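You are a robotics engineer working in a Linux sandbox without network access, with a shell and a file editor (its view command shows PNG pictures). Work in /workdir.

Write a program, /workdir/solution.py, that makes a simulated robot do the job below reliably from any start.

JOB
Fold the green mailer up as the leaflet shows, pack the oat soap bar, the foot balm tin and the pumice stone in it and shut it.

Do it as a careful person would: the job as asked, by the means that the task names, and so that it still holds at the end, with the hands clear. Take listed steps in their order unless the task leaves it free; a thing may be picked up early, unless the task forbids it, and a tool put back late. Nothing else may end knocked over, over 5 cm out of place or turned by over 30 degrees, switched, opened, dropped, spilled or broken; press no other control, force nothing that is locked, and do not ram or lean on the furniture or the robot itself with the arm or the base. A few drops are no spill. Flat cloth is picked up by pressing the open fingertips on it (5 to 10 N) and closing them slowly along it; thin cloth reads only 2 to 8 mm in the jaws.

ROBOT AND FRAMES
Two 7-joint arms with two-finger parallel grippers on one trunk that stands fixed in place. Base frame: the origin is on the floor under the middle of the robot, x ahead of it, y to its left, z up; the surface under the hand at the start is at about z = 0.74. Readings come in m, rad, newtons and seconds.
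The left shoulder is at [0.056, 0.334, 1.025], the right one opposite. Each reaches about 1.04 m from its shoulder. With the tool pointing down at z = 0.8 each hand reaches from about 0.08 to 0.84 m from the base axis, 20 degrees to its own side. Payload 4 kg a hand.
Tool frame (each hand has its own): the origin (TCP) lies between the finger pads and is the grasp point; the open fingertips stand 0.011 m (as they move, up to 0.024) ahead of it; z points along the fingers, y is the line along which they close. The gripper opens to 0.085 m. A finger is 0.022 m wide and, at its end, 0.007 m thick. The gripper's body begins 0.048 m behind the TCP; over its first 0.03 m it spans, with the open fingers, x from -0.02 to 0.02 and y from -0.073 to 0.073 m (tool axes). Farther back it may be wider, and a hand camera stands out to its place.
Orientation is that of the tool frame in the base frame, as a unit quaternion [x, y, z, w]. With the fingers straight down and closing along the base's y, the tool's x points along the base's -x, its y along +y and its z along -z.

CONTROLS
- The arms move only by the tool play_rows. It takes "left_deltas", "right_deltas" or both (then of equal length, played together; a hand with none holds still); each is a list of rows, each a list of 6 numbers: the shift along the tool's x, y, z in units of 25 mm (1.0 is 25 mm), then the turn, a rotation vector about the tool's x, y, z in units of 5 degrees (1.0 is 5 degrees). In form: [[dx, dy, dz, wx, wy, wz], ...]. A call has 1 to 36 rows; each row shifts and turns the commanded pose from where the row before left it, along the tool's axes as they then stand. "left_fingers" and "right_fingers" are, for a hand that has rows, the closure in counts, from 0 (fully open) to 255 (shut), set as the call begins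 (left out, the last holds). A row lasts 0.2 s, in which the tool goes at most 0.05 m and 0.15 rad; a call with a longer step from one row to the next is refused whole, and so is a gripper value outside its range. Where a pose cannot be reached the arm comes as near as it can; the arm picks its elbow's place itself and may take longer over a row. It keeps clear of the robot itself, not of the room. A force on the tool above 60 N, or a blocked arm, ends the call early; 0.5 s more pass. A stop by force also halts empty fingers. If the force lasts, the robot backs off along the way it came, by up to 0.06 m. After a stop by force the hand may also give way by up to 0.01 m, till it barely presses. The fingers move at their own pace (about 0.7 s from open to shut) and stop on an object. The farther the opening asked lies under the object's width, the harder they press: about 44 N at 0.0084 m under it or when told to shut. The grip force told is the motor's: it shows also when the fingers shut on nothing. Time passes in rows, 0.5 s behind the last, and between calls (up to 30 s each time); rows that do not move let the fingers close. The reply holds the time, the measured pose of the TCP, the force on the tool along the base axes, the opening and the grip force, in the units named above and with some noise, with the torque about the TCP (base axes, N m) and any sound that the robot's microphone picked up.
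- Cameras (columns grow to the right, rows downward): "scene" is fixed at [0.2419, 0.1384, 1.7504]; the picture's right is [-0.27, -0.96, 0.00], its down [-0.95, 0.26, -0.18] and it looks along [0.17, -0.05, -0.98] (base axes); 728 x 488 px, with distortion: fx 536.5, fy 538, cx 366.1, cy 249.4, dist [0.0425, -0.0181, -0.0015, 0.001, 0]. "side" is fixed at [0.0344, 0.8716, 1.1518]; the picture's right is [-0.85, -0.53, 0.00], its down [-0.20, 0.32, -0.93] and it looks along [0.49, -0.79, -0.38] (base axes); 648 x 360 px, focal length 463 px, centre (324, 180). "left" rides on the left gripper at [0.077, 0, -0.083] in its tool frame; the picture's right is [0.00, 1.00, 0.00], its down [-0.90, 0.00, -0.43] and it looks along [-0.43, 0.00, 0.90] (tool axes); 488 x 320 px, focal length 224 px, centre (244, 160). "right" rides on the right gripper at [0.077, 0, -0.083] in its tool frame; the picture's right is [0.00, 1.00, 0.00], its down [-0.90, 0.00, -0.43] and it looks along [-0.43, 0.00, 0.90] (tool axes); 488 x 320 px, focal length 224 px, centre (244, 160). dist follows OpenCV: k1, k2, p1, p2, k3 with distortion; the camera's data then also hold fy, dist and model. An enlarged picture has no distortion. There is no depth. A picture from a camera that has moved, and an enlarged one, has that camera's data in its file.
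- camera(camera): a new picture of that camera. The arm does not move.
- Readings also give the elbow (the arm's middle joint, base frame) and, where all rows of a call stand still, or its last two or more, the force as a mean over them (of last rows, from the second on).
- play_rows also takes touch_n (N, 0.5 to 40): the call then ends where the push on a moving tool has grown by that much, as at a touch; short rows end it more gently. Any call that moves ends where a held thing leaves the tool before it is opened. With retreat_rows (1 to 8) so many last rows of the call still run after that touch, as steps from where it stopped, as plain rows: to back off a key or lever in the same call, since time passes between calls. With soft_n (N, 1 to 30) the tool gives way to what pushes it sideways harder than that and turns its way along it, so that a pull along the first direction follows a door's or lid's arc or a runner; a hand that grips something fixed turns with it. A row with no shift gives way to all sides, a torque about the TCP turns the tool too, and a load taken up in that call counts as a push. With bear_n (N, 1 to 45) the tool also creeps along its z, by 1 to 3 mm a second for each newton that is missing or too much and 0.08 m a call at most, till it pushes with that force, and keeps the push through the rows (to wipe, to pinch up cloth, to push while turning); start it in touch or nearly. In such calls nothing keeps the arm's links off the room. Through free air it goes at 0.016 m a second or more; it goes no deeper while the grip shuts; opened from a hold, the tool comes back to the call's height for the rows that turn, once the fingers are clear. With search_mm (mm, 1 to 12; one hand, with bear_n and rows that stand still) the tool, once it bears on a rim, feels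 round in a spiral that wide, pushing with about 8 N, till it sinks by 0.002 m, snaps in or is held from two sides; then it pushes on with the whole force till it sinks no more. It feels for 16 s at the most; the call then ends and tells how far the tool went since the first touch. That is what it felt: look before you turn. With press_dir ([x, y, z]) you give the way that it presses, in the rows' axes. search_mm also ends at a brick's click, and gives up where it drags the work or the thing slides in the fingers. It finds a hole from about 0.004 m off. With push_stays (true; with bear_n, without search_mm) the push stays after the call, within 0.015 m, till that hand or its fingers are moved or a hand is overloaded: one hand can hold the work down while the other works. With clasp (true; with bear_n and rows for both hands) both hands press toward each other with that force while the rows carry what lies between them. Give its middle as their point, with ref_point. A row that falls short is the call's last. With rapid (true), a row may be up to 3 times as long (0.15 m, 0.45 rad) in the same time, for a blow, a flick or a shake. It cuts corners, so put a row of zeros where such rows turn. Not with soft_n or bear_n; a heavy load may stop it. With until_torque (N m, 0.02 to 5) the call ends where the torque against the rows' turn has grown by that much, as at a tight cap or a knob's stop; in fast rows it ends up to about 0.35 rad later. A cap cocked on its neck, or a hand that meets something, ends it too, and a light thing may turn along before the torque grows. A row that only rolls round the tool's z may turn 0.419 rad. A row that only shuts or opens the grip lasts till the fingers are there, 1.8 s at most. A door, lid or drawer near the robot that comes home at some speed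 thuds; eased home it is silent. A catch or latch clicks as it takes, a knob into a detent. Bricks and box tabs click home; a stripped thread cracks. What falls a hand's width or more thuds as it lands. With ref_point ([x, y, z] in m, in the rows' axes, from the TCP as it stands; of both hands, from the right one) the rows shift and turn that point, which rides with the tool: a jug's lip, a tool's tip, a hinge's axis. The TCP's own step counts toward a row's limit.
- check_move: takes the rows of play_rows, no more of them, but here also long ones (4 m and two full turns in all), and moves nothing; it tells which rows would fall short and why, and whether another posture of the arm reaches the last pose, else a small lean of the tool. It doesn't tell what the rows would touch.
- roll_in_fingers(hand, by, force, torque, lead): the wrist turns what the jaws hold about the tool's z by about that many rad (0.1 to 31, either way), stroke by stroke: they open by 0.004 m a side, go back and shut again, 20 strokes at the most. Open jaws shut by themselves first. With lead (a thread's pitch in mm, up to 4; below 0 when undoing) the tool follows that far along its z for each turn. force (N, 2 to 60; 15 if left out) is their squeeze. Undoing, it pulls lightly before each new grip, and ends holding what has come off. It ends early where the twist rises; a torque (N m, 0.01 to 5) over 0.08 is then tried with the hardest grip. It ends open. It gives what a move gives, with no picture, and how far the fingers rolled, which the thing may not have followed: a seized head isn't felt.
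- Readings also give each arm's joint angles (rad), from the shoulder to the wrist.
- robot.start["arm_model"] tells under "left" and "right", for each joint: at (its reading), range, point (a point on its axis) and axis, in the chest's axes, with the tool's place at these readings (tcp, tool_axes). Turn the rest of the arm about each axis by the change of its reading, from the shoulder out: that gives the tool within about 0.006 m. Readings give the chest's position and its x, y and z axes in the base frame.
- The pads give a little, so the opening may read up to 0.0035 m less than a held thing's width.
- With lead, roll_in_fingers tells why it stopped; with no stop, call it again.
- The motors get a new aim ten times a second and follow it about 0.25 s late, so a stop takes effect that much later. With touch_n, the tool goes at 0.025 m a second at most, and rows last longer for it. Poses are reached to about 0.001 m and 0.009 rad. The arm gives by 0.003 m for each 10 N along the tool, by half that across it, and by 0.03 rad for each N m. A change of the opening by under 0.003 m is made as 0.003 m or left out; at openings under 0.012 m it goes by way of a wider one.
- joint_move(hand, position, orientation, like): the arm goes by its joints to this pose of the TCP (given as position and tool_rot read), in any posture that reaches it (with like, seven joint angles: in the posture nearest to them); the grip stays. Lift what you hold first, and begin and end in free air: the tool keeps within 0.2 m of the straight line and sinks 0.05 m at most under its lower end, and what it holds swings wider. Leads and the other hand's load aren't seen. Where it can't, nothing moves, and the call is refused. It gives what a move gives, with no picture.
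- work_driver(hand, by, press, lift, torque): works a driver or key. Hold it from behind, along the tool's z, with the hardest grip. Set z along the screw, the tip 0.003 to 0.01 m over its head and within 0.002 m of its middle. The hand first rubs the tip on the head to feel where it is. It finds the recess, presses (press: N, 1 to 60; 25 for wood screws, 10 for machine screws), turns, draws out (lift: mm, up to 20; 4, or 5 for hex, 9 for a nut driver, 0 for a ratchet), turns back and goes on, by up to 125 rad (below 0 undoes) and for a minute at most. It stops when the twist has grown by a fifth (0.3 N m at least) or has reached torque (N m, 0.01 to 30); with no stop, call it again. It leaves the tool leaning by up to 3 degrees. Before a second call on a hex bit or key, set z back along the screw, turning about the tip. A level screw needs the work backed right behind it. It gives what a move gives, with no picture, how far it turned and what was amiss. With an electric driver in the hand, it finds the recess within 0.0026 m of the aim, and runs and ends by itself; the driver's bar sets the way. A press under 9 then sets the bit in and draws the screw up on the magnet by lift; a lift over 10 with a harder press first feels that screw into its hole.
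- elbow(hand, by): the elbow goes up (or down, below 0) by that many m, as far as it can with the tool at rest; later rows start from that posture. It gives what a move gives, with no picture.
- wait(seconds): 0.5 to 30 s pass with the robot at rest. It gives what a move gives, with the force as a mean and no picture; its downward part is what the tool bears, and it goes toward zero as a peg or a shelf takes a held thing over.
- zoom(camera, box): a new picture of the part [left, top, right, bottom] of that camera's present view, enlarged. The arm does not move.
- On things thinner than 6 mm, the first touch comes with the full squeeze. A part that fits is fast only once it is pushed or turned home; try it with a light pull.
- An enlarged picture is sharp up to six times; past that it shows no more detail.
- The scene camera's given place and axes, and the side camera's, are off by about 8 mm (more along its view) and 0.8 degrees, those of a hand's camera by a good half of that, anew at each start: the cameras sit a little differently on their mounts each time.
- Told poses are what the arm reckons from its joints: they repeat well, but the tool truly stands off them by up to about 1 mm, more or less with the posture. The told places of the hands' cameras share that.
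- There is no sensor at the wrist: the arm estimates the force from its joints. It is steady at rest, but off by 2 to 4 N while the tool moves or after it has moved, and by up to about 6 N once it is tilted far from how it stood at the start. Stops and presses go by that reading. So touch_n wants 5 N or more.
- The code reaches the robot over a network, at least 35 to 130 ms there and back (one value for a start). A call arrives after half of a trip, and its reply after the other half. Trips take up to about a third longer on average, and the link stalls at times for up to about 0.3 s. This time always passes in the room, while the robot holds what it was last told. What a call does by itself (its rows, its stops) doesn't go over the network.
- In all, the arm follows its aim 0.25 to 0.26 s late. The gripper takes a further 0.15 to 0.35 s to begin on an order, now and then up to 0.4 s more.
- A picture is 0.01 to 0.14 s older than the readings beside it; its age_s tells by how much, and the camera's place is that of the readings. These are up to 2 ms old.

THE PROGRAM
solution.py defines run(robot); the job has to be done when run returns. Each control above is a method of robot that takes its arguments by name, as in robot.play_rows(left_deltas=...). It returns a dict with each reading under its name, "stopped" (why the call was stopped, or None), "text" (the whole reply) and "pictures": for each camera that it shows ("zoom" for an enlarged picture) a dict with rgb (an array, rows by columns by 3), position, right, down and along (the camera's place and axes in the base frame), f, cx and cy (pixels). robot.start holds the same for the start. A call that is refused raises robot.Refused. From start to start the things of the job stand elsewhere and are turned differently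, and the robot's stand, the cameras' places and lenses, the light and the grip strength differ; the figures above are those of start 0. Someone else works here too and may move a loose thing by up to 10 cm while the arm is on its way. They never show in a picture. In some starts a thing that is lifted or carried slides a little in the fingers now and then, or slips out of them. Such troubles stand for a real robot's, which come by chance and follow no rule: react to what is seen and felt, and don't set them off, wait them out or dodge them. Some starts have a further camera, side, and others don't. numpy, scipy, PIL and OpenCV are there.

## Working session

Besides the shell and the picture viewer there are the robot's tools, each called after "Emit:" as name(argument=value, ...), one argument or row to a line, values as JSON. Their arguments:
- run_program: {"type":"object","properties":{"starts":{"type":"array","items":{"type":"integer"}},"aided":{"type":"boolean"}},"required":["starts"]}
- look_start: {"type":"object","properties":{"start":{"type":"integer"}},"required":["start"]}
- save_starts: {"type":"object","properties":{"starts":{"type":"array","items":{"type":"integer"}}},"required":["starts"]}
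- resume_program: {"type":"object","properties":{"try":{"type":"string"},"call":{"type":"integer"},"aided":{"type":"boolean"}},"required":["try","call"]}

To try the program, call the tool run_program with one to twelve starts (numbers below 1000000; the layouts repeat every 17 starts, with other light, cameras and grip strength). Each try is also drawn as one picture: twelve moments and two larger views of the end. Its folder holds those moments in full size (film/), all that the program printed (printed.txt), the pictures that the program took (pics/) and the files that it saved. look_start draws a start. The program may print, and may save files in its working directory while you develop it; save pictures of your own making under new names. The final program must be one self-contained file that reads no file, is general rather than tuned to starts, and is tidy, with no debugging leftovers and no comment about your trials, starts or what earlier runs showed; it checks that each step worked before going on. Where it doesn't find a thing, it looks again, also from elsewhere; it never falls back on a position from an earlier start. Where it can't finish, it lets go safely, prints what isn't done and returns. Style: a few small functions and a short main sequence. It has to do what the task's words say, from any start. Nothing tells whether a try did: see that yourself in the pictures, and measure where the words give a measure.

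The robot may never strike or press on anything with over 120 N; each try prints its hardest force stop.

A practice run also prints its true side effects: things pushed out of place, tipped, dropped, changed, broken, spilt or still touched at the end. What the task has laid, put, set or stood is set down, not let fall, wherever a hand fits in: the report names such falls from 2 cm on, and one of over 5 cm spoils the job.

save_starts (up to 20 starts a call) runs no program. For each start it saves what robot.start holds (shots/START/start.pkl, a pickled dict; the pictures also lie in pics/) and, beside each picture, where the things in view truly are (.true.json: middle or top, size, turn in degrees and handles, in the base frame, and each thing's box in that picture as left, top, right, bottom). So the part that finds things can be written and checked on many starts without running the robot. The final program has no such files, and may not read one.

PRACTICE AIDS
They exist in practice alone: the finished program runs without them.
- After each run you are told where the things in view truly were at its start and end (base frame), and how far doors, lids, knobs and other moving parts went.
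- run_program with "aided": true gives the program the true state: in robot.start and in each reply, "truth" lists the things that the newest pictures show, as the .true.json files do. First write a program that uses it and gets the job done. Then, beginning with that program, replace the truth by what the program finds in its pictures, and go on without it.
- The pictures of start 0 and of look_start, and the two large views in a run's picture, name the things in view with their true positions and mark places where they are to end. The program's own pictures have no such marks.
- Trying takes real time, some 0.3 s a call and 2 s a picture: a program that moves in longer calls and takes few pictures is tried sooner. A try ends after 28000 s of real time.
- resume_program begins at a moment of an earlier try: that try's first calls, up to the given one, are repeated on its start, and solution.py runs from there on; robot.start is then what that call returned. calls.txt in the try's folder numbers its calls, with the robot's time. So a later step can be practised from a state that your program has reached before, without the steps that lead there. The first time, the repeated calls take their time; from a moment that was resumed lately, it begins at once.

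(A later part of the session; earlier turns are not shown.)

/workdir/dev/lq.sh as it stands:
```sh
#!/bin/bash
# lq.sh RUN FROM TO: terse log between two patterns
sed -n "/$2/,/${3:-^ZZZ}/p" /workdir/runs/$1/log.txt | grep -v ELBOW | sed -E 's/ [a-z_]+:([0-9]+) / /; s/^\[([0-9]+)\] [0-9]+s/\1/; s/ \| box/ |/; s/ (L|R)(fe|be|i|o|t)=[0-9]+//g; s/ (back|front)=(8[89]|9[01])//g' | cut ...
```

Emit:
run_program(
  starts=[111,112,113,114,115,116,117,118],
  aided=true,
)

```text
start 111: the program ran to its end; ended at 490 s after 326 calls; force stops 0; side effects: none; picture: runs/049_start111/film.png
truly, at the start (base frame, m): green mailer middle [0.391, 0.302, 0.741], turned -108.0 degrees; oat soap bar middle [0.518, -0.055, 0.755], turned 138.0 degrees; green mailer inside top [0.394, 0.301, 0.743], turned -108.0 degrees; foot balm tin middle [0.466, -0.113, 0.754], turned 138.0 degrees; pumice stone middle [0.414, -0.171, 0.755], turned 138.0 degrees; gift tray middle [0.466, -0.113, 0.746], turned 138.0 degrees; green mailer left back ear middle [0.502, 0.38, 0.741], turned to 0.0 degrees (shut 90.0, open 0.0); green mailer left lid wing middle [0.578, 0.344, 0.741], turned to 0.0 degrees (shut 90.0, open 0.0); green mailer left outer wall middle [0.427, 0.414, 0.741], turned to -0.0 degrees (shut 90.0, open 0.0); green mailer back wall middle [0.47, 0.276, 0.741], turned to -0.0 degrees (shut 90.0, open 0.0); green mailer left wall top middle [0.437, 0.445, 0.741], turned to 0.0 degrees (shut 90.0, open 0.0); green mailer lid middle [0.547, 0.251, 0.741], turned to -0.0 degrees (shut 90.0, open 0.0); green mailer left inner wall middle [0.447, 0.475, 0.741], turned to 0.0 degrees (shut 90.0, open 0.0); green mailer left front ear middle [0.347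, 0.431, 0.741], turned to -0.0 degrees (shut 90.0, open 0.0); green mailer tuck flap middle [0.621, 0.227, 0.741], turned to -0.0 degrees (shut 90.0, open 0.0); green mailer front wall middle [0.312, 0.328, 0.741], turned to 0.0 degrees (shut 90.0, open 0.0)
truly, at the end (base frame, m): green mailer middle [0.476, 0.219, 0.741], turned -82.0 degrees; oat soap bar middle [0.484, 0.168, 0.754], turned -174.0 degrees; green mailer inside top [0.48, 0.219, 0.743], turned -82.0 degrees; foot balm tin middle [0.455, 0.218, 0.754], turned 149.0 degrees; pumice stone middle [0.472, 0.266, 0.754], turned -173.0 degrees; green mailer right wall top middle [0.487, 0.134, 0.799], turned to 92.5 degrees (shut 90.0, open 0.0); green mailer lid middle [0.476, 0.219, 0.799], turned to 89.7 degrees (shut 90.0, open 0.0); green mailer tuck flap middle [0.425, 0.212, 0.772], turned to 89.9 degrees (shut 90.0, open 0.0); green mailer front wall middle [0.422, 0.211, 0.77], turned to 89.2 degrees (shut 90.0, open 0.0); green mailer right lid wing middle [0.486, 0.142, 0.778], turned to 88.9 degrees (shut 90.0, open 0.0); green mailer right front ear middle [0.457, 0.13, 0.769], turned to 89.5 degrees (shut 90.0, open 0.0); green mailer right inner wall middle [0.487, 0.138, 0.771], turned to 86.8 degrees (shut 90.0, open 0.0); green mailer right outer wall middle [0.488, 0.131, 0.771], turned to 89.5 degrees (shut 90.0, open 0.0); green mailer left wall top middle [0.464, 0.303, 0.8], turned to 88.0 degrees (shut 90.0, open 0.0); green mailer right back ear middle [0.517, 0.138, 0.769], turned to 89.5 degrees (shut 90.0, open 0.0); green mailer left lid wing middle [0.465, 0.295, 0.778], turned to 89.0 degrees (shut 90.0, open 0.0)
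truly, parts that move: green mailer left back ear turns from 90 (shut) to 0 (open) degrees: 0 at the start, 0 to 163.9 on the way, 89.5 at the end; green mailer left lid wing turns from 90 (shut) to 0 (open) degrees: 0 at the start, -0.7 to 149.3 on the way, 89 at the end; green mailer left outer wall turns from 90 (shut) to 0 (open) degrees: -0 at the start, -0 to 90.4 on the way, 89.5 at the end; green mailer back wall turns from 90 (shut) to 0 (open) degrees: -0 at the start, -0 to 91.3 on the way, 91.2 at the end; green mailer left wall top turns from 90 (shut) to 0 (open) degrees: 0 at the start, 0 to 99.3 on the way, 88 at the end; green mailer lid turns from 90 (shut) to 0 (open) degrees: -0 at the start, -0.5 to 89.7 on the way, 89.7 at the end; green mailer left inner wall turns from 90 (shut) to 0 (open) degrees: 0 at the start, 0 to 108.3 on the way, 91.3 at the end; green mailer left front ear turns from 90 (shut) to 0 (open) degrees: -0 at the start, -0 to 163.8 on the way, 89.5 at the end
DONE

start 112: the program ran to its end; ended at 486 s after 311 calls; force stops 0; side effects: none; picture: runs/049_start112/film.png
truly, at the start (base frame, m): green mailer middle [0.488, 0.269, 0.741], turned -62.0 degrees; oat soap bar middle [0.441, -0.127, 0.755], turned -91.0 degrees; green mailer inside top [0.492, 0.271, 0.743], turned -62.0 degrees; foot balm tin middle [0.519, -0.128, 0.754], turned -91.0 degrees; pumice stone middle [0.597, -0.129, 0.755], turned -91.0 degrees; gift tray middle [0.519, -0.128, 0.746], turned -91.0 degrees; green mailer left outer wall middle [0.433, 0.373, 0.741], turned to -0.0 degrees (shut 90.0, open 0.0); green mailer left back ear middle [0.509, 0.404, 0.741], turned to 0.0 degrees (shut 90.0, open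 0.0); green mailer left wall top middle [0.417, 0.401, 0.741], turned to 0.0 degrees (shut 90.0, open 0.0); green mailer back wall middle [0.562, 0.309, 0.741], turned to -0.0 degrees (shut 90.0, open 0.0); green mailer left inner wall middle [0.402, 0.429, 0.741], turned to 0.0 degrees (shut 90.0, open 0.0); green mailer left front ear middle [0.365, 0.326, 0.741], turned to -0.0 degrees (shut 90.0, open 0.0); green mailer left lid wing middle [0.587, 0.434, 0.741], turned to 0.0 degrees (shut 90.0, open 0.0); green mailer front wall middle [0.416, 0.23, 0.741], turned to 0.0 degrees (shut 90.0, open 0.0); green mailer lid middle [0.633, 0.347, 0.741], turned to -0.0 degrees (shut 90.0, open 0.0); green mailer right back ear middle [0.612, 0.212, 0.741], turned to 0.0 degrees (shut 90.0, open 0.0)
truly, at the end (base frame, m): green mailer middle [0.465, 0.214, 0.741], turned -87.0 degrees; oat soap bar middle [0.47, 0.163, 0.754], turned 3.0 degrees; green mailer inside top [0.469, 0.214, 0.743], turned -87.0 degrees; foot balm tin middle [0.447, 0.214, 0.754], turned -88.0 degrees; pumice stone middle [0.462, 0.261, 0.754], turned 3.0 degrees; green mailer right wall top middle [0.469, 0.129, 0.799], turned to 92.9 degrees (shut 90.0, open 0.0); green mailer lid middle [0.465, 0.214, 0.797], turned to 91.3 degrees (shut 90.0, open 0.0); green mailer front wall middle [0.41, 0.211, 0.77], turned to 89.2 degrees (shut 90.0, open 0.0); green mailer tuck flap middle [0.413, 0.211, 0.769], turned to 88.3 degrees (shut 90.0, open 0.0); green mailer right front ear middle [0.438, 0.127, 0.769], turned to 89.5 degrees (shut 90.0, open 0.0); green mailer right lid wing middle [0.469, 0.136, 0.776], turned to 88.9 degrees (shut 90.0, open 0.0); green mailer right inner wall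 middle [0.468, 0.132, 0.771], turned to 86.4 degrees (shut 90.0, open 0.0); green mailer right outer wall middle [0.469, 0.125, 0.771], turned to 89.5 degrees (shut 90.0, open 0.0); green mailer left wall top middle [0.461, 0.299, 0.799], turned to 92.8 degrees (shut 90.0, open 0.0); green mailer right back ear middle [0.498, 0.13, 0.769], turned to 89.5 degrees (shut 90.0, open 0.0); green mailer left outer wall middle [0.461, 0.302, 0.771], turned to 89.5 degrees (shut 90.0, open 0.0)
truly, parts that move: green mailer left outer wall turns from 90 (shut) to 0 (open) degrees: -0 at the start, -0 to 90.4 on the way, 89.5 at the end; green mailer left back ear turns from 90 (shut) to 0 (open) degrees: 0 at the start, 0 to 161.9 on the way, 89.5 at the end; green mailer left wall top turns from 90 (shut) to 0 (open) degrees: 0 at the start, 0 to 99.4 on the way, 92.8 at the end; green mailer back wall turns from 90 (shut) to 0 (open) degrees: -0 at the start, -0 to 91.3 on the way, 91.3 at the end; green mailer left inner wall turns from 90 (shut) to 0 (open) degrees: 0 at the start, 0 to 104.7 on the way, 86.5 at the end; green mailer left front ear turns from 90 (shut) to 0 (open) degrees: -0 at the start, -0 to 160.7 on the way, 89.5 at the end; green mailer left lid wing turns from 90 (shut) to 0 (open) degrees: 0 at the start, -0.8 to 150 on the way, 88.9 at the end; green mailer front wall turns from 90 (shut) to 0 (open) degrees: 0 at the start, 0 to 92.6 on the way, 89.2 at the end
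DONE

start 113: the program ran to its end; ended at 448 s after 296 calls; force stops 0; side effects: none; picture: runs/049_start113/film.png
truly, at the start (base frame, m): green mailer middle [0.39, 0.211, 0.741], turned -80.0 degrees; oat soap bar middle [0.353, -0.133, 0.755], turned -92.0 degrees; green mailer inside top [0.394, 0.212, 0.743], turned -80.0 degrees; foot balm tin middle [0.431, -0.136, 0.754], turned -92.0 degrees; pumice stone middle [0.509, -0.139, 0.755], turned -92.0 degrees; gift tray middle [0.431, -0.136, 0.746], turned -92.0 degrees; green mailer back wall middle [0.472, 0.226, 0.741], turned to -0.0 degrees (shut 90.0, open 0.0); green mailer lid middle [0.552, 0.24, 0.741], turned to -0.0 degrees (shut 90.0, open 0.0); green mailer left back ear middle [0.451, 0.333, 0.741], turned to 0.0 degrees (shut 90.0, open 0.0); green mailer left lid wing middle [0.535, 0.337, 0.741], turned to 0.0 degrees (shut 90.0, open 0.0); green mailer right inner wall middle [0.423, 0.032, 0.741], turned to 0.0 degrees (shut 90.0, open 0.0); green mailer right back ear middle [0.49, 0.119, 0.741], turned to 0.0 degrees (shut 90.0, open 0.0); green mailer left outer wall middle [0.369, 0.327, 0.741], turned to -0.0 degrees (shut 90.0, open 0.0); green mailer right lid wing middle [0.57, 0.144, 0.741], turned to 0.0 degrees (shut 90.0, open 0.0); green mailer tuck flap middle [0.629, 0.254, 0.741], turned to -0.0 degrees (shut 90.0, open 0.0); green mailer left wall top middle [0.364, 0.359, 0.741], turned to 0.0 degrees (shut 90.0, open 0.0)
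truly, at the end (base frame, m): green mailer middle [0.446, 0.218, 0.741], turned -84.0 degrees; oat soap bar middle [0.456, 0.167, 0.754], turned 6.0 degrees; green mailer inside top [0.45, 0.218, 0.743], turned -84.0 degrees; foot balm tin middle [0.43, 0.215, 0.754], turned -86.0 degrees; pumice stone middle [0.442, 0.264, 0.754], turned 7.0 degrees; green mailer right wall top middle [0.456, 0.133, 0.799], turned to 91.6 degrees (shut 90.0, open 0.0); green mailer lid middle [0.447, 0.218, 0.799], turned to 89.4 degrees (shut 90.0, open 0.0); green mailer tuck flap middle [0.395, 0.212, 0.773], turned to 90.2 degrees (shut 90.0, open 0.0); green mailer front wall middle [0.392, 0.212, 0.77], turned to 89.2 degrees (shut 90.0, open 0.0); green mailer right lid wing middle [0.455, 0.141, 0.778], turned to 88.9 degrees (shut 90.0, open 0.0); green mailer right front ear middle [0.425, 0.13, 0.769], turned to 89.5 degrees (shut 90.0, open 0.0); green mailer right inner wall middle [0.455, 0.137, 0.771], turned to 87.7 degrees (shut 90.0, open 0.0); green mailer right outer wall middle [0.456, 0.13, 0.771], turned to 89.5 degrees (shut 90.0, open 0.0); green mailer left wall top middle [0.437, 0.302, 0.799], turned to 92.7 degrees (shut 90.0, open 0.0); green mailer right back ear middle [0.485, 0.136, 0.769], turned to 89.5 degrees (shut 90.0, open 0.0); green mailer left outer wall middle [0.437, 0.306, 0.771], turned to 89.5 degrees (shut 90.0, open 0.0)
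truly, parts that move: green mailer back wall turns from 90 (shut) to 0 (open) degrees: -0 at the start, -0 to 91.3 on the way, 91.2 at the end; green mailer lid turns from 90 (shut) to 0 (open) degrees: -0 at the start, -0 to 89.4 on the way, 89.4 at the end; green mailer left back ear turns from 90 (shut) to 0 (open) degrees: 0 at the start, 0 to 163.9 on the way, 89.5 at the end; green mailer left lid wing turns from 90 (shut) to 0 (open) degrees: 0 at the start, -0.3 to 150.5 on the way, 89.6 at the end; green mailer right inner wall turns from 90 (shut) to 0 (open) degrees: 0 at the start, 0 to 99.6 on the way, 87.7 at the end; green mailer right back ear turns from 90 (shut) to 0 (open) degrees: 0 at the start, 0 to 160.8 on the way, 89.5 at the end; green mailer left outer wall turns from 90 (shut) to 0 (open) degrees: -0 at the start, -0 to 90.4 on the way, 89.5 at the end; green mailer right lid wing turns from 90 (shut) to 0 (open) degrees: 0 at the start, 0 to 125.2 on the way, 88.9 at the end
DONE

start 114: the program ran to its end; ended at 462 s after 325 calls; force stops 0; side effects: none; picture: runs/049_start114/film.png
truly, at the start (base frame, m): green mailer middle [0.434, 0.226, 0.741], turned -168.0 degrees; oat soap bar middle [0.384, -0.143, 0.755], turned -115.0 degrees; green mailer inside top [0.435, 0.223, 0.743], turned -168.0 degrees; foot balm tin middle [0.455, -0.176, 0.754], turned -115.0 degrees; pumice stone middle [0.526, -0.209, 0.755], turned -115.0 degrees; gift tray middle [0.455, -0.176, 0.746], turned -115.0 degrees; green mailer back wall middle [0.452, 0.145, 0.741], turned to -0.0 degrees (shut 90.0, open 0.0); green mailer right back ear middle [0.345, 0.124, 0.741], turned to 0.0 degrees (shut 90.0, open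 0.0); green mailer lid middle [0.469, 0.066, 0.741], turned to -0.0 degrees (shut 90.0, open 0.0); green mailer right outer wall middle [0.319, 0.202, 0.741], turned to -0.0 degrees (shut 90.0, open 0.0); green mailer left back ear middle [0.558, 0.17, 0.741], turned to 0.0 degrees (shut 90.0, open 0.0); green mailer right lid wing middle [0.373, 0.044, 0.741], turned to 0.0 degrees (shut 90.0, open 0.0); green mailer tuck flap middle [0.485, -0.01, 0.741], turned to -0.0 degrees (shut 90.0, open 0.0); green mailer front wall middle [0.417, 0.307, 0.741], turned to 0.0 degrees (shut 90.0, open 0.0); green mailer right wall top middle [0.288, 0.195, 0.741], turned to -0.0 degrees (shut 90.0, open 0.0); green mailer left outer wall middle [0.549, 0.251, 0.741], turned to -0.0 degrees (shut 90.0, open 0.0)
truly, at the end (base frame, m): green mailer middle [0.44, 0.213, 0.741], turned -86.0 degrees; oat soap bar middle [0.446, 0.163, 0.754], turned 3.0 degrees; green mailer inside top [0.444, 0.214, 0.743], turned -86.0 degrees; foot balm tin middle [0.422, 0.214, 0.754], turned -112.0 degrees; pumice stone middle [0.439, 0.262, 0.754], turned 4.0 degrees; green mailer right wall top middle [0.447, 0.128, 0.799], turned to 92.6 degrees (shut 90.0, open 0.0); green mailer lid middle [0.441, 0.213, 0.798], turned to 90.0 degrees (shut 90.0, open 0.0); green mailer tuck flap middle [0.389, 0.21, 0.772], turned to 89.6 degrees (shut 90.0, open 0.0); green mailer front wall middle [0.386, 0.209, 0.77], turned to 89.3 degrees (shut 90.0, open 0.0); green mailer right lid wing middle [0.446, 0.136, 0.777], turned to 88.9 degrees (shut 90.0, open 0.0); green mailer right front ear middle [0.416, 0.126, 0.769], turned to 89.5 degrees (shut 90.0, open 0.0); green mailer right inner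 wall middle [0.446, 0.132, 0.771], turned to 86.7 degrees (shut 90.0, open 0.0); green mailer right outer wall middle [0.447, 0.125, 0.771], turned to 89.5 degrees (shut 90.0, open 0.0); green mailer left wall top middle [0.434, 0.298, 0.8], turned to 89.8 degrees (shut 90.0, open 0.0); green mailer right back ear middle [0.476, 0.131, 0.769], turned to 89.5 degrees (shut 90.0, open 0.0); green mailer left outer wall middle [0.434, 0.302, 0.771], turned to 89.5 degrees (shut 90.0, open 0.0)
truly, parts that move: green mailer back wall turns from 90 (shut) to 0 (open) degrees: -0 at the start, -0 to 91.3 on the way, 91.1 at the end; green mailer right back ear turns from 90 (shut) to 0 (open) degrees: 0 at the start, 0 to 158.7 on the way, 89.5 at the end; green mailer lid turns from 90 (shut) to 0 (open) degrees: -0 at the start, -0.9 to 90 on the way, 90 at the end; green mailer right outer wall turns from 90 (shut) to 0 (open) degrees: -0 at the start, -0 to 90.5 on the way, 89.5 at the end; green mailer left back ear turns from 90 (shut) to 0 (open) degrees: 0 at the start, 0 to 160.5 on the way, 89.5 at the end; green mailer right lid wing turns from 90 (shut) to 0 (open) degrees: 0 at the start, 0 to 131.9 on the way, 88.9 at the end; green mailer tuck flap turns from 90 (shut) to 0 (open) degrees: -0 at the start, -1.6 to 118.9 on the way, 89.6 at the end; green mailer front wall turns from 90 (shut) to 0 (open) degrees: 0 at the start, 0 to 91.1 on the way, 89.3 at the end
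DONE

start 115: the program ran to its end; ended at 488 s after 322 calls; force stops 0; side effects: none; picture: runs/049_start115/film.png
truly, at the start (base frame, m): green mailer middle [0.481, 0.254, 0.741], turned -138.0 degrees; oat soap bar middle [0.447, -0.108, 0.755], turned -75.0 degrees; green mailer inside top [0.483, 0.251, 0.743], turned -138.0 degrees; foot balm tin middle [0.522, -0.088, 0.754], turned -75.0 degrees; pumice stone middle [0.598, -0.068, 0.755], turned -75.0 degrees; gift tray middle [0.522, -0.088, 0.746], turned -75.0 degrees; green mailer right lid wing middle [0.518, 0.065, 0.741], turned to 0.0 degrees (shut 90.0, open 0.0); green mailer back wall middle [0.536, 0.192, 0.741], turned to -0.0 degrees (shut 90.0, open 0.0); green mailer front wall middle [0.425, 0.315, 0.741], turned to 0.0 degrees (shut 90.0, open 0.0); green mailer right back ear middle [0.454, 0.121, 0.741], turned to 0.0 degrees (shut 90.0, open 0.0); green mailer right outer wall middle [0.393, 0.175, 0.741], turned to -0.0 degrees (shut 90.0, open 0.0); green mailer left outer wall middle [0.568, 0.332, 0.741], turned to -0.0 degrees (shut 90.0, open 0.0); green mailer left back ear middle [0.616, 0.266, 0.741], turned to 0.0 degrees (shut 90.0, open 0.0); green mailer right front ear middle [0.345, 0.242, 0.741], turned to -0.0 degrees (shut 90.0, open 0.0); green mailer left front ear middle [0.507, 0.387, 0.741], turned to -0.0 degrees (shut 90.0, open 0.0); green mailer right wall top middle [0.369, 0.154, 0.741], turned to 0.0 degrees (shut 90.0, open 0.0)
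truly, at the end (base frame, m): green mailer middle [0.451, 0.212, 0.741], turned -77.0 degrees; oat soap bar middle [0.472, 0.16, 0.754], turned 14.0 degrees; green mailer inside top [0.455, 0.212, 0.743], turned -77.0 degrees; foot balm tin middle [0.435, 0.208, 0.754], turned -64.0 degrees; pumice stone middle [0.443, 0.256, 0.754], turned 14.0 degrees; green mailer tuck flap middle [0.403, 0.201, 0.804], turned to 102.0 degrees (shut 90.0, open 0.0); green mailer lid middle [0.454, 0.212, 0.814], turned to 72.4 degrees (shut 90.0, open 0.0); green mailer right lid wing middle [0.464, 0.135, 0.794], turned to 88.5 degrees (shut 90.0, open 0.0); green mailer right wall top middle [0.47, 0.128, 0.799], turned to 91.8 degrees (shut 90.0, open 0.0); green mailer left wall top middle [0.432, 0.295, 0.8], turned to 90.3 degrees (shut 90.0, open 0.0); green mailer front wall middle [0.398, 0.2, 0.77], turned to 89.3 degrees (shut 90.0, open 0.0); green mailer left outer wall middle [0.432, 0.298, 0.771], turned to 89.5 degrees (shut 90.0, open 0.0); green mailer left lid wing middle [0.43, 0.286, 0.794], turned to 89.9 degrees (shut 90.0, open 0.0); green mailer right front ear middle [0.44, 0.122, 0.769], turned to 89.5 degrees (shut 90.0, open 0.0); green mailer left front ear middle [0.402, 0.288, 0.769], turned to 89.5 degrees (shut 90.0, open 0.0); green mailer left inner wall middle [0.433, 0.291, 0.771], turned to 88.9 degrees (shut 90.0, open 0.0)
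truly, parts that move: green mailer right lid wing turns from 90 (shut) to 0 (open) degrees: 0 at the start, 0 to 126.5 on the way, 88.5 at the end; green mailer back wall turns from 90 (shut) to 0 (open) degrees: -0 at the start, -0 to 91.3 on the way, 91.1 at the end; green mailer front wall turns from 90 (shut) to 0 (open) degrees: 0 at the start, 0 to 92.6 on the way, 89.3 at the end; green mailer right back ear turns from 90 (shut) to 0 (open) degrees: 0 at the start, 0 to 160.2 on the way, 89.5 at the end; green mailer right outer wall turns from 90 (shut) to 0 (open) degrees: -0 at the start, -0 to 90.5 on the way, 89.5 at the end; green mailer left outer wall turns from 90 (shut) to 0 (open) degrees: -0 at the start, -0 to 90.4 on the way, 89.5 at the end; green mailer left back ear turns from 90 (shut) to 0 (open) degrees: 0 at the start, 0 to 160.9 on the way, 89.5 at the end; green mailer right front ear turns from 90 (shut) to 0 (open) degrees: -0 at the start, -0 to 157.7 on the way, 89.5 at the end
FAILED in shut_lid at call 322: the lid does not stay shut with its flap inside

start 116: the program ran to its end; ended at 469 s after 304 calls; force stops 0; side effects: none; picture: runs/049_start116/film.png
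truly, at the start (base frame, m): green mailer middle [0.361, 0.229, 0.741], turned -84.0 degrees; oat soap bar middle [0.321, -0.154, 0.755], turned -68.0 degrees; green mailer inside top [0.365, 0.23, 0.743], turned -84.0 degrees; foot balm tin middle [0.393, -0.125, 0.754], turned -68.0 degrees; pumice stone middle [0.465, -0.096, 0.755], turned -68.0 degrees; green mailer back wall middle [0.444, 0.239, 0.741], turned to -0.0 degrees (shut 90.0, open 0.0); green mailer lid middle [0.525, 0.248, 0.741], turned to -0.0 degrees (shut 90.0, open 0.0); green mailer left lid wing middle [0.514, 0.345, 0.741], turned to 0.0 degrees (shut 90.0, open 0.0); green mailer left back ear middle [0.43, 0.346, 0.741], turned to 0.0 degrees (shut 90.0, open 0.0); gift tray middle [0.393, -0.125, 0.746], turned -68.0 degrees; green mailer tuck flap middle [0.602, 0.256, 0.741], turned to -0.0 degrees (shut 90.0, open 0.0); green mailer right lid wing middle [0.536, 0.15, 0.741], turned to 0.0 degrees (shut 90.0, open 0.0); green mailer right back ear middle [0.454, 0.131, 0.741], turned to 0.0 degrees (shut 90.0, open 0.0); green mailer left outer wall middle [0.348, 0.346, 0.741], turned to -0.0 degrees (shut 90.0, open 0.0); green mailer left wall top middle [0.344, 0.378, 0.741], turned to 0.0 degrees (shut 90.0, open 0.0); green mailer right outer wall middle [0.374, 0.113, 0.741], turned to -0.0 degrees (shut 90.0, open 0.0)
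truly, at the end (base frame, m): green mailer middle [0.451, 0.217, 0.741], turned -87.0 degrees; oat soap bar middle [0.456, 0.167, 0.754], turned 3.0 degrees; green mailer inside top [0.455, 0.217, 0.743], turned -87.0 degrees; foot balm tin middle [0.431, 0.217, 0.754], turned -66.0 degrees; pumice stone middle [0.448, 0.265, 0.754], turned 3.0 degrees; green mailer right wall top middle [0.456, 0.132, 0.799], turned to 92.9 degrees (shut 90.0, open 0.0); green mailer lid middle [0.451, 0.217, 0.798], turned to 90.8 degrees (shut 90.0, open 0.0); green mailer tuck flap middle [0.4, 0.214, 0.771], turned to 88.8 degrees (shut 90.0, open 0.0); green mailer front wall middle [0.397, 0.214, 0.77], turned to 89.3 degrees (shut 90.0, open 0.0); green mailer right front ear middle [0.425, 0.13, 0.769], turned to 89.5 degrees (shut 90.0, open 0.0); green mailer right lid wing middle [0.456, 0.14, 0.777], turned to 88.9 degrees (shut 90.0, open 0.0); green mailer right inner wall middle [0.456, 0.136, 0.771], turned to 86.3 degrees (shut 90.0, open 0.0); green mailer right outer wall middle [0.456, 0.129, 0.771], turned to 89.5 degrees (shut 90.0, open 0.0); green mailer left wall top middle [0.446, 0.302, 0.8], turned to 88.0 degrees (shut 90.0, open 0.0); green mailer right back ear middle [0.486, 0.134, 0.769], turned to 89.5 degrees (shut 90.0, open 0.0); green mailer left outer wall middle [0.446, 0.305, 0.771], turned to 89.5 degrees (shut 90.0, open 0.0)
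truly, parts that move: green mailer back wall turns from 90 (shut) to 0 (open) degrees: -0 at the start, -0 to 91.3 on the way, 91.1 at the end; green mailer lid turns from 90 (shut) to 0 (open) degrees: -0 at the start, -0.4 to 90.8 on the way, 90.8 at the end; green mailer left lid wing turns from 90 (shut) to 0 (open) degrees: 0 at the start, -1.2 to 150.3 on the way, 89 at the end; green mailer left back ear turns from 90 (shut) to 0 (open) degrees: 0 at the start, 0 to 162.3 on the way, 89.5 at the end; green mailer tuck flap turns from 90 (shut) to 0 (open) degrees: -0 at the start, -1.8 to 120.6 on the way, 88.8 at the end; green mailer right lid wing turns from 90 (shut) to 0 (open) degrees: 0 at the start, 0 to 124.9 on the way, 88.9 at the end; green mailer right back ear turns from 90 (shut) to 0 (open) degrees: 0 at the start, 0 to 160 on the way, 89.5 at the end; green mailer left outer wall turns from 90 (shut) to 0 (open) degrees: -0 at the start, -0 to 90.4 on the way, 89.5 at the end
DONE

start 117: the program ran to its end; ended at 470 s after 303 calls; force stops 0; side effects: none; picture: runs/049_start117/film.png
truly, at the start (base frame, m): green mailer middle [0.396, 0.28, 0.741], turned -67.0 degrees; oat soap bar middle [0.345, -0.086, 0.755], turned -77.0 degrees; green mailer inside top [0.4, 0.282, 0.743], turned -67.0 degrees; foot balm tin middle [0.421, -0.069, 0.754], turned -77.0 degrees; pumice stone middle [0.498, -0.052, 0.755], turned -77.0 degrees; gift tray middle [0.421, -0.069, 0.746], turned -77.0 degrees; green mailer left lid wing middle [0.511, 0.435, 0.741], turned to 0.0 degrees (shut 90.0, open 0.0); green mailer left back ear middle [0.43, 0.412, 0.741], turned to 0.0 degrees (shut 90.0, open 0.0); green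 mailer lid middle [0.548, 0.344, 0.741], turned to -0.0 degrees (shut 90.0, open 0.0); green mailer back wall middle [0.473, 0.312, 0.741], turned to -0.0 degrees (shut 90.0, open 0.0); green mailer left outer wall middle [0.351, 0.389, 0.741], turned to -0.0 degrees (shut 90.0, open 0.0); green mailer left wall top middle [0.339, 0.419, 0.741], turned to 0.0 degrees (shut 90.0, open 0.0); green mailer tuck flap middle [0.62, 0.374, 0.741], turned to -0.0 degrees (shut 90.0, open 0.0); green mailer left inner wall middle [0.326, 0.448, 0.741], turned to 0.0 degrees (shut 90.0, open 0.0); green mailer right inner wall middle [0.466, 0.113, 0.741], turned to 0.0 degrees (shut 90.0, open 0.0); green mailer right lid wing middle [0.587, 0.253, 0.741], turned to 0.0 degrees (shut 90.0, open 0.0)
truly, at the end (base frame, m): green mailer middle [0.475, 0.212, 0.741], turned -86.0 degrees; oat soap bar middle [0.482, 0.162, 0.754], turned 5.0 degrees; green mailer inside top [0.479, 0.213, 0.743], turned -86.0 degrees; foot balm tin middle [0.458, 0.211, 0.754], turned -74.0 degrees; pumice stone middle [0.473, 0.261, 0.754], turned 5.0 degrees; green mailer right wall top middle [0.481, 0.127, 0.799], turned to 93.0 degrees (shut 90.0, open 0.0); green mailer lid middle [0.475, 0.212, 0.799], turned to 89.9 degrees (shut 90.0, open 0.0); green mailer tuck flap middle [0.424, 0.209, 0.772], turned to 89.7 degrees (shut 90.0, open 0.0); green mailer front wall middle [0.421, 0.208, 0.77], turned to 89.3 degrees (shut 90.0, open 0.0); green mailer right lid wing middle [0.481, 0.135, 0.777], turned to 88.9 degrees (shut 90.0, open 0.0); green mailer right front ear middle [0.451, 0.125, 0.769], turned to 89.5 degrees (shut 90.0, open 0.0); green mailer right inner wall middle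 [0.481, 0.131, 0.771], turned to 86.3 degrees (shut 90.0, open 0.0); green mailer right outer wall middle [0.481, 0.124, 0.771], turned to 89.5 degrees (shut 90.0, open 0.0); green mailer left wall top middle [0.469, 0.297, 0.799], turned to 92.1 degrees (shut 90.0, open 0.0); green mailer right back ear middle [0.511, 0.13, 0.769], turned to 89.5 degrees (shut 90.0, open 0.0); green mailer left outer wall middle [0.469, 0.301, 0.771], turned to 89.5 degrees (shut 90.0, open 0.0)
truly, parts that move: green mailer left lid wing turns from 90 (shut) to 0 (open) degrees: 0 at the start, -0.1 to 152 on the way, 88.9 at the end; green mailer left back ear turns from 90 (shut) to 0 (open) degrees: 0 at the start, 0 to 163.3 on the way, 89.5 at the end; green mailer lid turns from 90 (shut) to 0 (open) degrees: -0 at the start, -0.3 to 89.9 on the way, 89.9 at the end; green mailer back wall turns from 90 (shut) to 0 (open) degrees: -0 at the start, -0 to 91.3 on the way, 91.1 at the end; green mailer left outer wall turns from 90 (shut) to 0 (open) degrees: -0 at the start, -0 to 90.4 on the way, 89.5 at the end; green mailer left wall top turns from 90 (shut) to 0 (open) degrees: 0 at the start, 0 to 99.3 on the way, 92.1 at the end; green mailer tuck flap turns from 90 (shut) to 0 (open) degrees: -0 at the start, -0 to 114.9 on the way, 89.7 at the end; green mailer left inner wall turns from 90 (shut) to 0 (open) degrees: 0 at the start, 0 to 107.8 on the way, 87.2 at the end
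DONE

start 118: the program ran to its end; ended at 450 s after 309 calls; force stops 0; side effects: none; picture: runs/049_start118/film.png
truly, at the start (base frame, m): green mailer middle [0.405, 0.21, 0.741], turned -48.0 degrees; oat soap bar middle [0.331, -0.055, 0.755], turned -97.0 degrees; green mailer inside top [0.408, 0.212, 0.743], turned -48.0 degrees; foot balm tin middle [0.408, -0.065, 0.754], turned -97.0 degrees; pumice stone middle [0.486, -0.074, 0.755], turned -97.0 degrees; gift tray middle [0.408, -0.065, 0.746], turned -97.0 degrees; green mailer back wall middle [0.467, 0.265, 0.741], turned to -0.0 degrees (shut 90.0, open 0.0); green mailer lid middle [0.528, 0.319, 0.741], turned to -0.0 degrees (shut 90.0, open 0.0); green mailer right back ear middle [0.538, 0.182, 0.741], turned to 0.0 degrees (shut 90.0, open 0.0); green mailer right inner wall middle [0.525, 0.074, 0.741], turned to 0.0 degrees (shut 90.0, open 0.0); green mailer right lid wing middle [0.593, 0.246, 0.741], turned to 0.0 degrees (shut 90.0, open 0.0); green mailer left back ear middle [0.394, 0.345, 0.741], turned to 0.0 degrees (shut 90.0, open 0.0); green mailer right outer wall middle [0.483, 0.122, 0.741], turned to -0.0 degrees (shut 90.0, open 0.0); green mailer left lid wing middle [0.463, 0.393, 0.741], turned to 0.0 degrees (shut 90.0, open 0.0); green mailer right front ear middle [0.415, 0.074, 0.741], turned to -0.0 degrees (shut 90.0, open 0.0); green mailer right wall top middle [0.504, 0.097, 0.741], turned to 0.0 degrees (shut 90.0, open 0.0)
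truly, at the end (base frame, m): green mailer middle [0.466, 0.218, 0.741], turned -86.0 degrees; oat soap bar middle [0.472, 0.168, 0.754], turned 4.0 degrees; green mailer inside top [0.47, 0.218, 0.743], turned -86.0 degrees; foot balm tin middle [0.447, 0.218, 0.754], turned -94.0 degrees; pumice stone middle [0.463, 0.267, 0.754], turned 5.0 degrees; green mailer right wall top middle [0.472, 0.133, 0.799], turned to 93.0 degrees (shut 90.0, open 0.0); green mailer lid middle [0.466, 0.218, 0.799], turned to 89.8 degrees (shut 90.0, open 0.0); green mailer tuck flap middle [0.414, 0.214, 0.772], turned to 89.8 degrees (shut 90.0, open 0.0); green mailer front wall middle [0.411, 0.213, 0.77], turned to 89.2 degrees (shut 90.0, open 0.0); green mailer right lid wing middle [0.472, 0.14, 0.777], turned to 88.9 degrees (shut 90.0, open 0.0); green mailer right front ear middle [0.441, 0.13, 0.769], turned to 89.5 degrees (shut 90.0, open 0.0); green mailer right inner wall middle [0.472, 0.136, 0.771], turned to 86.3 degrees (shut 90.0, open 0.0); green mailer right outer wall middle [0.472, 0.129, 0.771], turned to 89.5 degrees (shut 90.0, open 0.0); green mailer left wall top middle [0.459, 0.303, 0.799], turned to 91.4 degrees (shut 90.0, open 0.0); green mailer right back ear middle [0.502, 0.135, 0.769], turned to 89.5 degrees (shut 90.0, open 0.0); green mailer left outer wall middle [0.459, 0.306, 0.771], turned to 89.5 degrees (shut 90.0, open 0.0)
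truly, parts that move: green mailer back wall turns from 90 (shut) to 0 (open) degrees: -0 at the start, -0 to 91.3 on the way, 91.1 at the end; green mailer lid turns from 90 (shut) to 0 (open) degrees: -0 at the start, -0.6 to 89.8 on the way, 89.8 at the end; green mailer right back ear turns from 90 (shut) to 0 (open) degrees: 0 at the start, 0 to 159.2 on the way, 89.5 at the end; green mailer right inner wall turns from 90 (shut) to 0 (open) degrees: 0 at the start, 0 to 98.8 on the way, 86.3 at the end; green mailer right lid wing turns from 90 (shut) to 0 (open) degrees: 0 at the start, 0 to 130.3 on the way, 88.9 at the end; green mailer left back ear turns from 90 (shut) to 0 (open) degrees: 0 at the start, 0 to 163 on the way, 89.5 at the end; green mailer right outer wall turns from 90 (shut) to 0 (open) degrees: -0 at the start, -0 to 90.5 on the way, 89.5 at the end; green mailer left lid wing turns from 90 (shut) to 0 (open) degrees: 0 at the start, -0.3 to 155.6 on the way, 89.8 at the end
DONE
```

```bash
cd /workdir && python3 dev/sum.py 049 | cut -c1-330; for d in runs/049_*; do echo $d $(grep NEW $d/log.txt | tail -1 | cut -c1-150); done; W=150 dev/lq.sh 049_start115 '== hold_lid' '== bend_tuck' | cut -c1-130
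```

```text
049_start111 surv6/2 su8/18 rb9/15 rf16/23 fre8/24 fle8/12 sw9/7 rlw17/6 rrw19/5 fb14/26 hl4/4 pack50/4 bt4/5 fw28/6 ti9/7 sl8/5 | DONE
     [199]oat:None; [201]oat:None; [204]oat:None; [281] err 0.2,3.3,0.1 q0.90 0.3s; [294] err -1.5,3.7,0.3 q0.79 0.3s; [298]reach
049_start112 surv6/5 su8/16 rb9/14 rf12/24 fre8/26 fle8/9 sw9/8 rlw17/7 rrw17/5 fb14/28 hl4/3 pack47/5 bt4/5 fw28/9 ti9/7 sl8/4 | DONE
     [72] err 2.2,-3.2,0.1 q0.99 0.2s; [160]left-tool; [283]reach
049_start113 surv6/3 su4/20 rb9/17 rf12/24 fre8/25 fle8/16 sw9/9 rlw14/7 rrw16/6 fb13/27 hl4/4 pack47/3 bt4/7 fw28/6 ti9/6 sl8/6 | DONE
     [264] err 0.1,3.6,-0.1 q0.85 0.2s; [268]reach
049_start114 surv6/3 su14/17 rb9/15 rf12/20 fre8/24 fle8/12 sw9/8 rlw18/6 rrw20/5 fb14/31 hl4/4 pack47/4 bt4/4 fw28/7 ti9/7 sl8/3 | DONE
     [146]left-tool; [171]left-tool; [297]reach
049_start115 surv6/3 su8/14 rb9/13 rf12/19 fre8/22 fle8/11 sw9/8 rlw17/5 rrw19/5 fb14/26 hl4/4 pack47/4 bt4/4 fw29/4 ti9/5 sl12/7 | FAILED in shut_lid at call 322: the lid does not stay shut with its flap inside
     [276]left-tool; [308]stopped in row 6 (right hand): the force on the tool c; [313]stopped in row 14 (right hand): the force on the tool ; [318]stopped in row 13 (right hand): the force on the tool 
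049_start116 surv6/2 su4/21 rb9/16 rf12/22 fre8/22 fle8/12 sw9/7 rlw17/8 rrw16/7 fb14/25 hl4/3 pack47/4 bt4/4 fw29/5 ti10/5 sl8/4 | DONE
     [252]left-tool; [275]reach; [281]left-tool
049_start117 surv6/3 su4/18 rb9/11 rf12/20 fre8/22 fle8/12 sw9/7 rlw17/6 rrw17/6 fb14/27 hl4/6 pack47/4 bt4/5 fw28/6 ti9/9 sl8/5 | DONE
     [64] err 2.5,-3.3,1.0 q0.96 0.2s; [152]left-tool; [258] err 1.4,2.5,-2.0 q0.78 0.3s; [275]reach
049_start118 surv6/4 su8/26 rb9/14 rf12/25 fre8/22 fle8/13 sw9/7 rlw14/6 rrw17/7 fb14/28 hl4/5 pack47/7 bt4/5 fw28/6 ti9/6 sl8/5 | DONE
     [157]left-tool; [264] err 1.5,3.2,-2.0 q0.79 0.3s; [277] err -0.3,4.4,-0.5 q0.94 0.6s; [281]reach
runs/049_start111 NEW[258] [ 1. -17.7] oat [51, 3, 15]y89t0 pumi[-47, 3, 14]y89t0 foot[-2, -18, 14]y51t0
runs/049_start112 NEW[243] [ 0.5 -16.5] oat [51, 4, 15]y90t0 pumi[-47, 1, 14]y90t0 foot[0, -16, 14]y179t0
runs/049_start113 NEW[228] [ 2.3 -12.4] oat [52, 5, 15]y89t0 pumi[-46, 2, 14]y91t0 foot[1, -14, 14]y178t0
runs/049_start114 NEW[256] [ 0.3 -14.2] oat [51, 3, 15]y89t0 pumi[-47, 4, 14]y90t0 foot[-1, -16, 14]y153t0
runs/049_start115 NEW[245] [ 0.1 -16.4] oat [55, 10, 15]y91t0 pumi[-44, 2, 14]y91t0 foot[1, -15, 14]y13t0
runs/049_start116 NEW[234] [ 1.8 -20. ] oat [49, 3, 15]y89t0 pumi[-48, 1, 14]y89t0 foot[-2, -17, 14]y20t0
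runs/049_start117 NEW[235] [ 2.3 -15.4] oat [50, 6, 15]y91t0 pumi[-48, 2, 14]y91t0 foot[0, -15, 14]y13t0
runs/049_start118 NEW[241] [ 1.9 -14.2] oat [50, 5, 15]y90t0 pumi[-47, 2, 14]y90t0 foot[0, -16, 14]y171t0
== hold_lid
181 |l [-154,50,128] F[2,0,-3] g50/0 | 467,213,-90 tuck=1
   LOOK[184] err 0.3,-0.4,0.4 q0.84 0.2s 
185 |l [-64,50,128] F[1,0,-1] g50/0 |r [85,0,69] F[1,0,-2] g0/17 | 467,213,-90 tuck=1
186 |l [-61,50,127] F[1,0,-1] g3/18 |r [84,0,63] F[0,0,0] g0/12 | 466,213,-89 lid=4 tuck=1
187 |l [-62,54,127] F[3,0,-2] g3/17 | 466,214,-90 tuck=1
== pack
188 |r [85,-5,98] F[0,1,-2] g0/18 | 465,214,-90 tuck=1
189 |r [-30,10,126] F[1,1,-1] g0/17 | 465,214,-90 tuck=1
191 |r [327,58,180] F[-1,1,-2] g85/0 | 466,214,-89 tuck=-1
   FIND[193] oat soap bar [ 446. -107.  105.] true [ 447. -108.  755.] -75.0 tilt0
194 |r [355,-14,116] F[1,2,0] g85/0 | 466,214,-90 tuck=-1
   FIND[195] oat soap bar [ 445. -106.  105.] true [ 447. -108.  755.] -75.0 tilt0
196 |r [318,-25,55] F[1,1,-1] g62/0 | 466,214,-90 tuck=-1
197 |r [318,-24,14] F[-1,0,-2] g62/0 | 466,214,-90 tuck=-1
198 |r [319,-24,11] F[0,0,-2] g44/10 | 466,214,-90 tuck=-1
199 |r [319,-24,47] F[0,1,-3] g43/10 | 466,214,-90 tuck=-1
200 |r [155,-7,91] F[1,0,-3] g43/10 | 466,214,-90 tuck=-1
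201 |r [23,-2,90] F[2,0,-3] g43/10 | 466,214,-90 tuck=-1
202 |r [23,3,10] F[1,2,0] g43/11 | 466,214,-90 tuck=-1
203 |r [23,3,11] F[1,2,0] g48/0 | 466,214,-90 tuck=-1
204 |r [22,-1,42] F[0,1,-2] g48/0 | 466,214,-90 tuck=-1
205 |r [-14,3,35] F[0,-1,-2] g0/17 | 466,214,-89
206 |r [15,2,12] F[0,0,-1] g0/17 | 466,214,-90
207 |r [8,3,61] F[0,1,-2] g0/16 | 466,214,-90 tuck=-1
208 |r [8,-2,98] F[0,1,-2] g0/17 | 466,214,-90 tuck=-1
209 |r [-30,9,126] F[-1,2,-1] g0/17 | 466,214,-90 tuck=-1
   NEW[210] [54.   7.1] oat [53, 8, 15]y90t0
211 |r [327,59,180] F[1,2,-2] g85/0 | 467,213,-89 tuck=-1
   FIND[212] pumice stone [597. -69. 105.] true [598. -68. 755.] -75.0 tilt0
213 |r [319,137,115] F[1,-1,-2] g85/0 | 466,213,-89 tuck=-1
   FIND[214] pumice stone [598. -68. 105.] true [598. -68. 755.] -75.0 tilt0
215 |r [282,128,53] F[-1,1,-1] g58/0 | 466,214,-89 tuck=-1
216 |r [281,129,13] F[1,1,-1] g58/0 | 466,214,-89 tuck=-1
217 |r [283,129,10] F[1,0,-1] g40/21 | 466,214,-89 tuck=-1
218 |r [282,129,46] F[1,0,-3] g40/21 | 466,214,-89 tuck=-1
219 |r [154,-8,90] F[1,0,-2] g40/21 | 466,214,-89 tuck=-1
220 |r [-23,-2,90] F[0,0,-2] g40/21 | 466,214,-89 tuck=-1
221 |r [-23,3,11] F[-1,0,-1] g40/21 | 466,214,-89 tuck=-1
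222 |r [-24,3,11] F[-1,0,-1] g44/0 | 466,214,-89 tuck=-1
223 |r [-24,-2,41] F[1,-1,0] g44/0 | 466,214,-89 tuck=-1
224 |r [11,3,36] F[0,0,-3] g0/17 | 466,214,-89
225 |r [-15,3,11] F[-1,0,-2] g0/17 | 466,214,-89 tuck=-1
226 |r [-8,3,62] F[0,1,0] g0/16 | 466,214,-89 tuck=-1
227 |r [-8,-2,99] F[0,0,-2] g0/16 | 466,214,-89 tuck=-1
228 |r [-30,9,127] F[-2,1,0] g0/17 | 466,214,-89 tuck=-1
   NEW[229] [-44.8   3.8] oat [55, 9, 15]y90t0 pumi[-45, 3, 14]y90t0
230 |r [325,59,181] F[-1,1,-1] g85/0 | 467,213,-89
   FIND[231] foot balm tin [522. -88.   0.] true [522. -88. 754.] -75.0 tilt0
232 |r [341,52,111] F[-1,1,-1] g85/0 | 467,213,-89
   FIND[233] foot balm tin [522. -87.   0.] true [522. -88. 754.] -75.0 tilt0
234 |r [301,53,61] F[1,0,0] g66/0 | 467,213,-89
235 |r [300,53,21] F[0,0,-2] g66/0 | 467,213,-89
236 |r [300,53,17] F[0,1,-1] g48/21 | 467,213,-89
237 |r [301,53,52] F[-1,1,-2] g48/21 | 467,213,-89
238 |r [155,-25,96] F[0,0,-4] g48/22 | 467,213,-89
239 |r [0,-14,95] F[-1,0,-1] g48/20 | 467,213,-89 tuck=-2
240 |r [0,-14,17] F[-1,-1,-1] g48/21 | 468,213,-89
241 |r [0,-15,16] F[-1,-1,-2] g52/0 | 466,213,-89 lid=1
242 |r [0,-18,98] F[-1,0,-2] g52/0 | 466,213,-89 tuck=-2
243 |r [0,-23,102] F[1,0,-3] g52/0 | 466,213,-89 tuck=-2
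244 |r [-30,10,127] F[0,1,-1] g0/18 | 466,213,-89 tuck=-2
   NEW[245] [  0.1 -16.4] oat [55, 10, 15]y91t0 pumi[-44, 2, 14]y91t0 foot[1, -15, 14]y13t0
== bend_tuck
```

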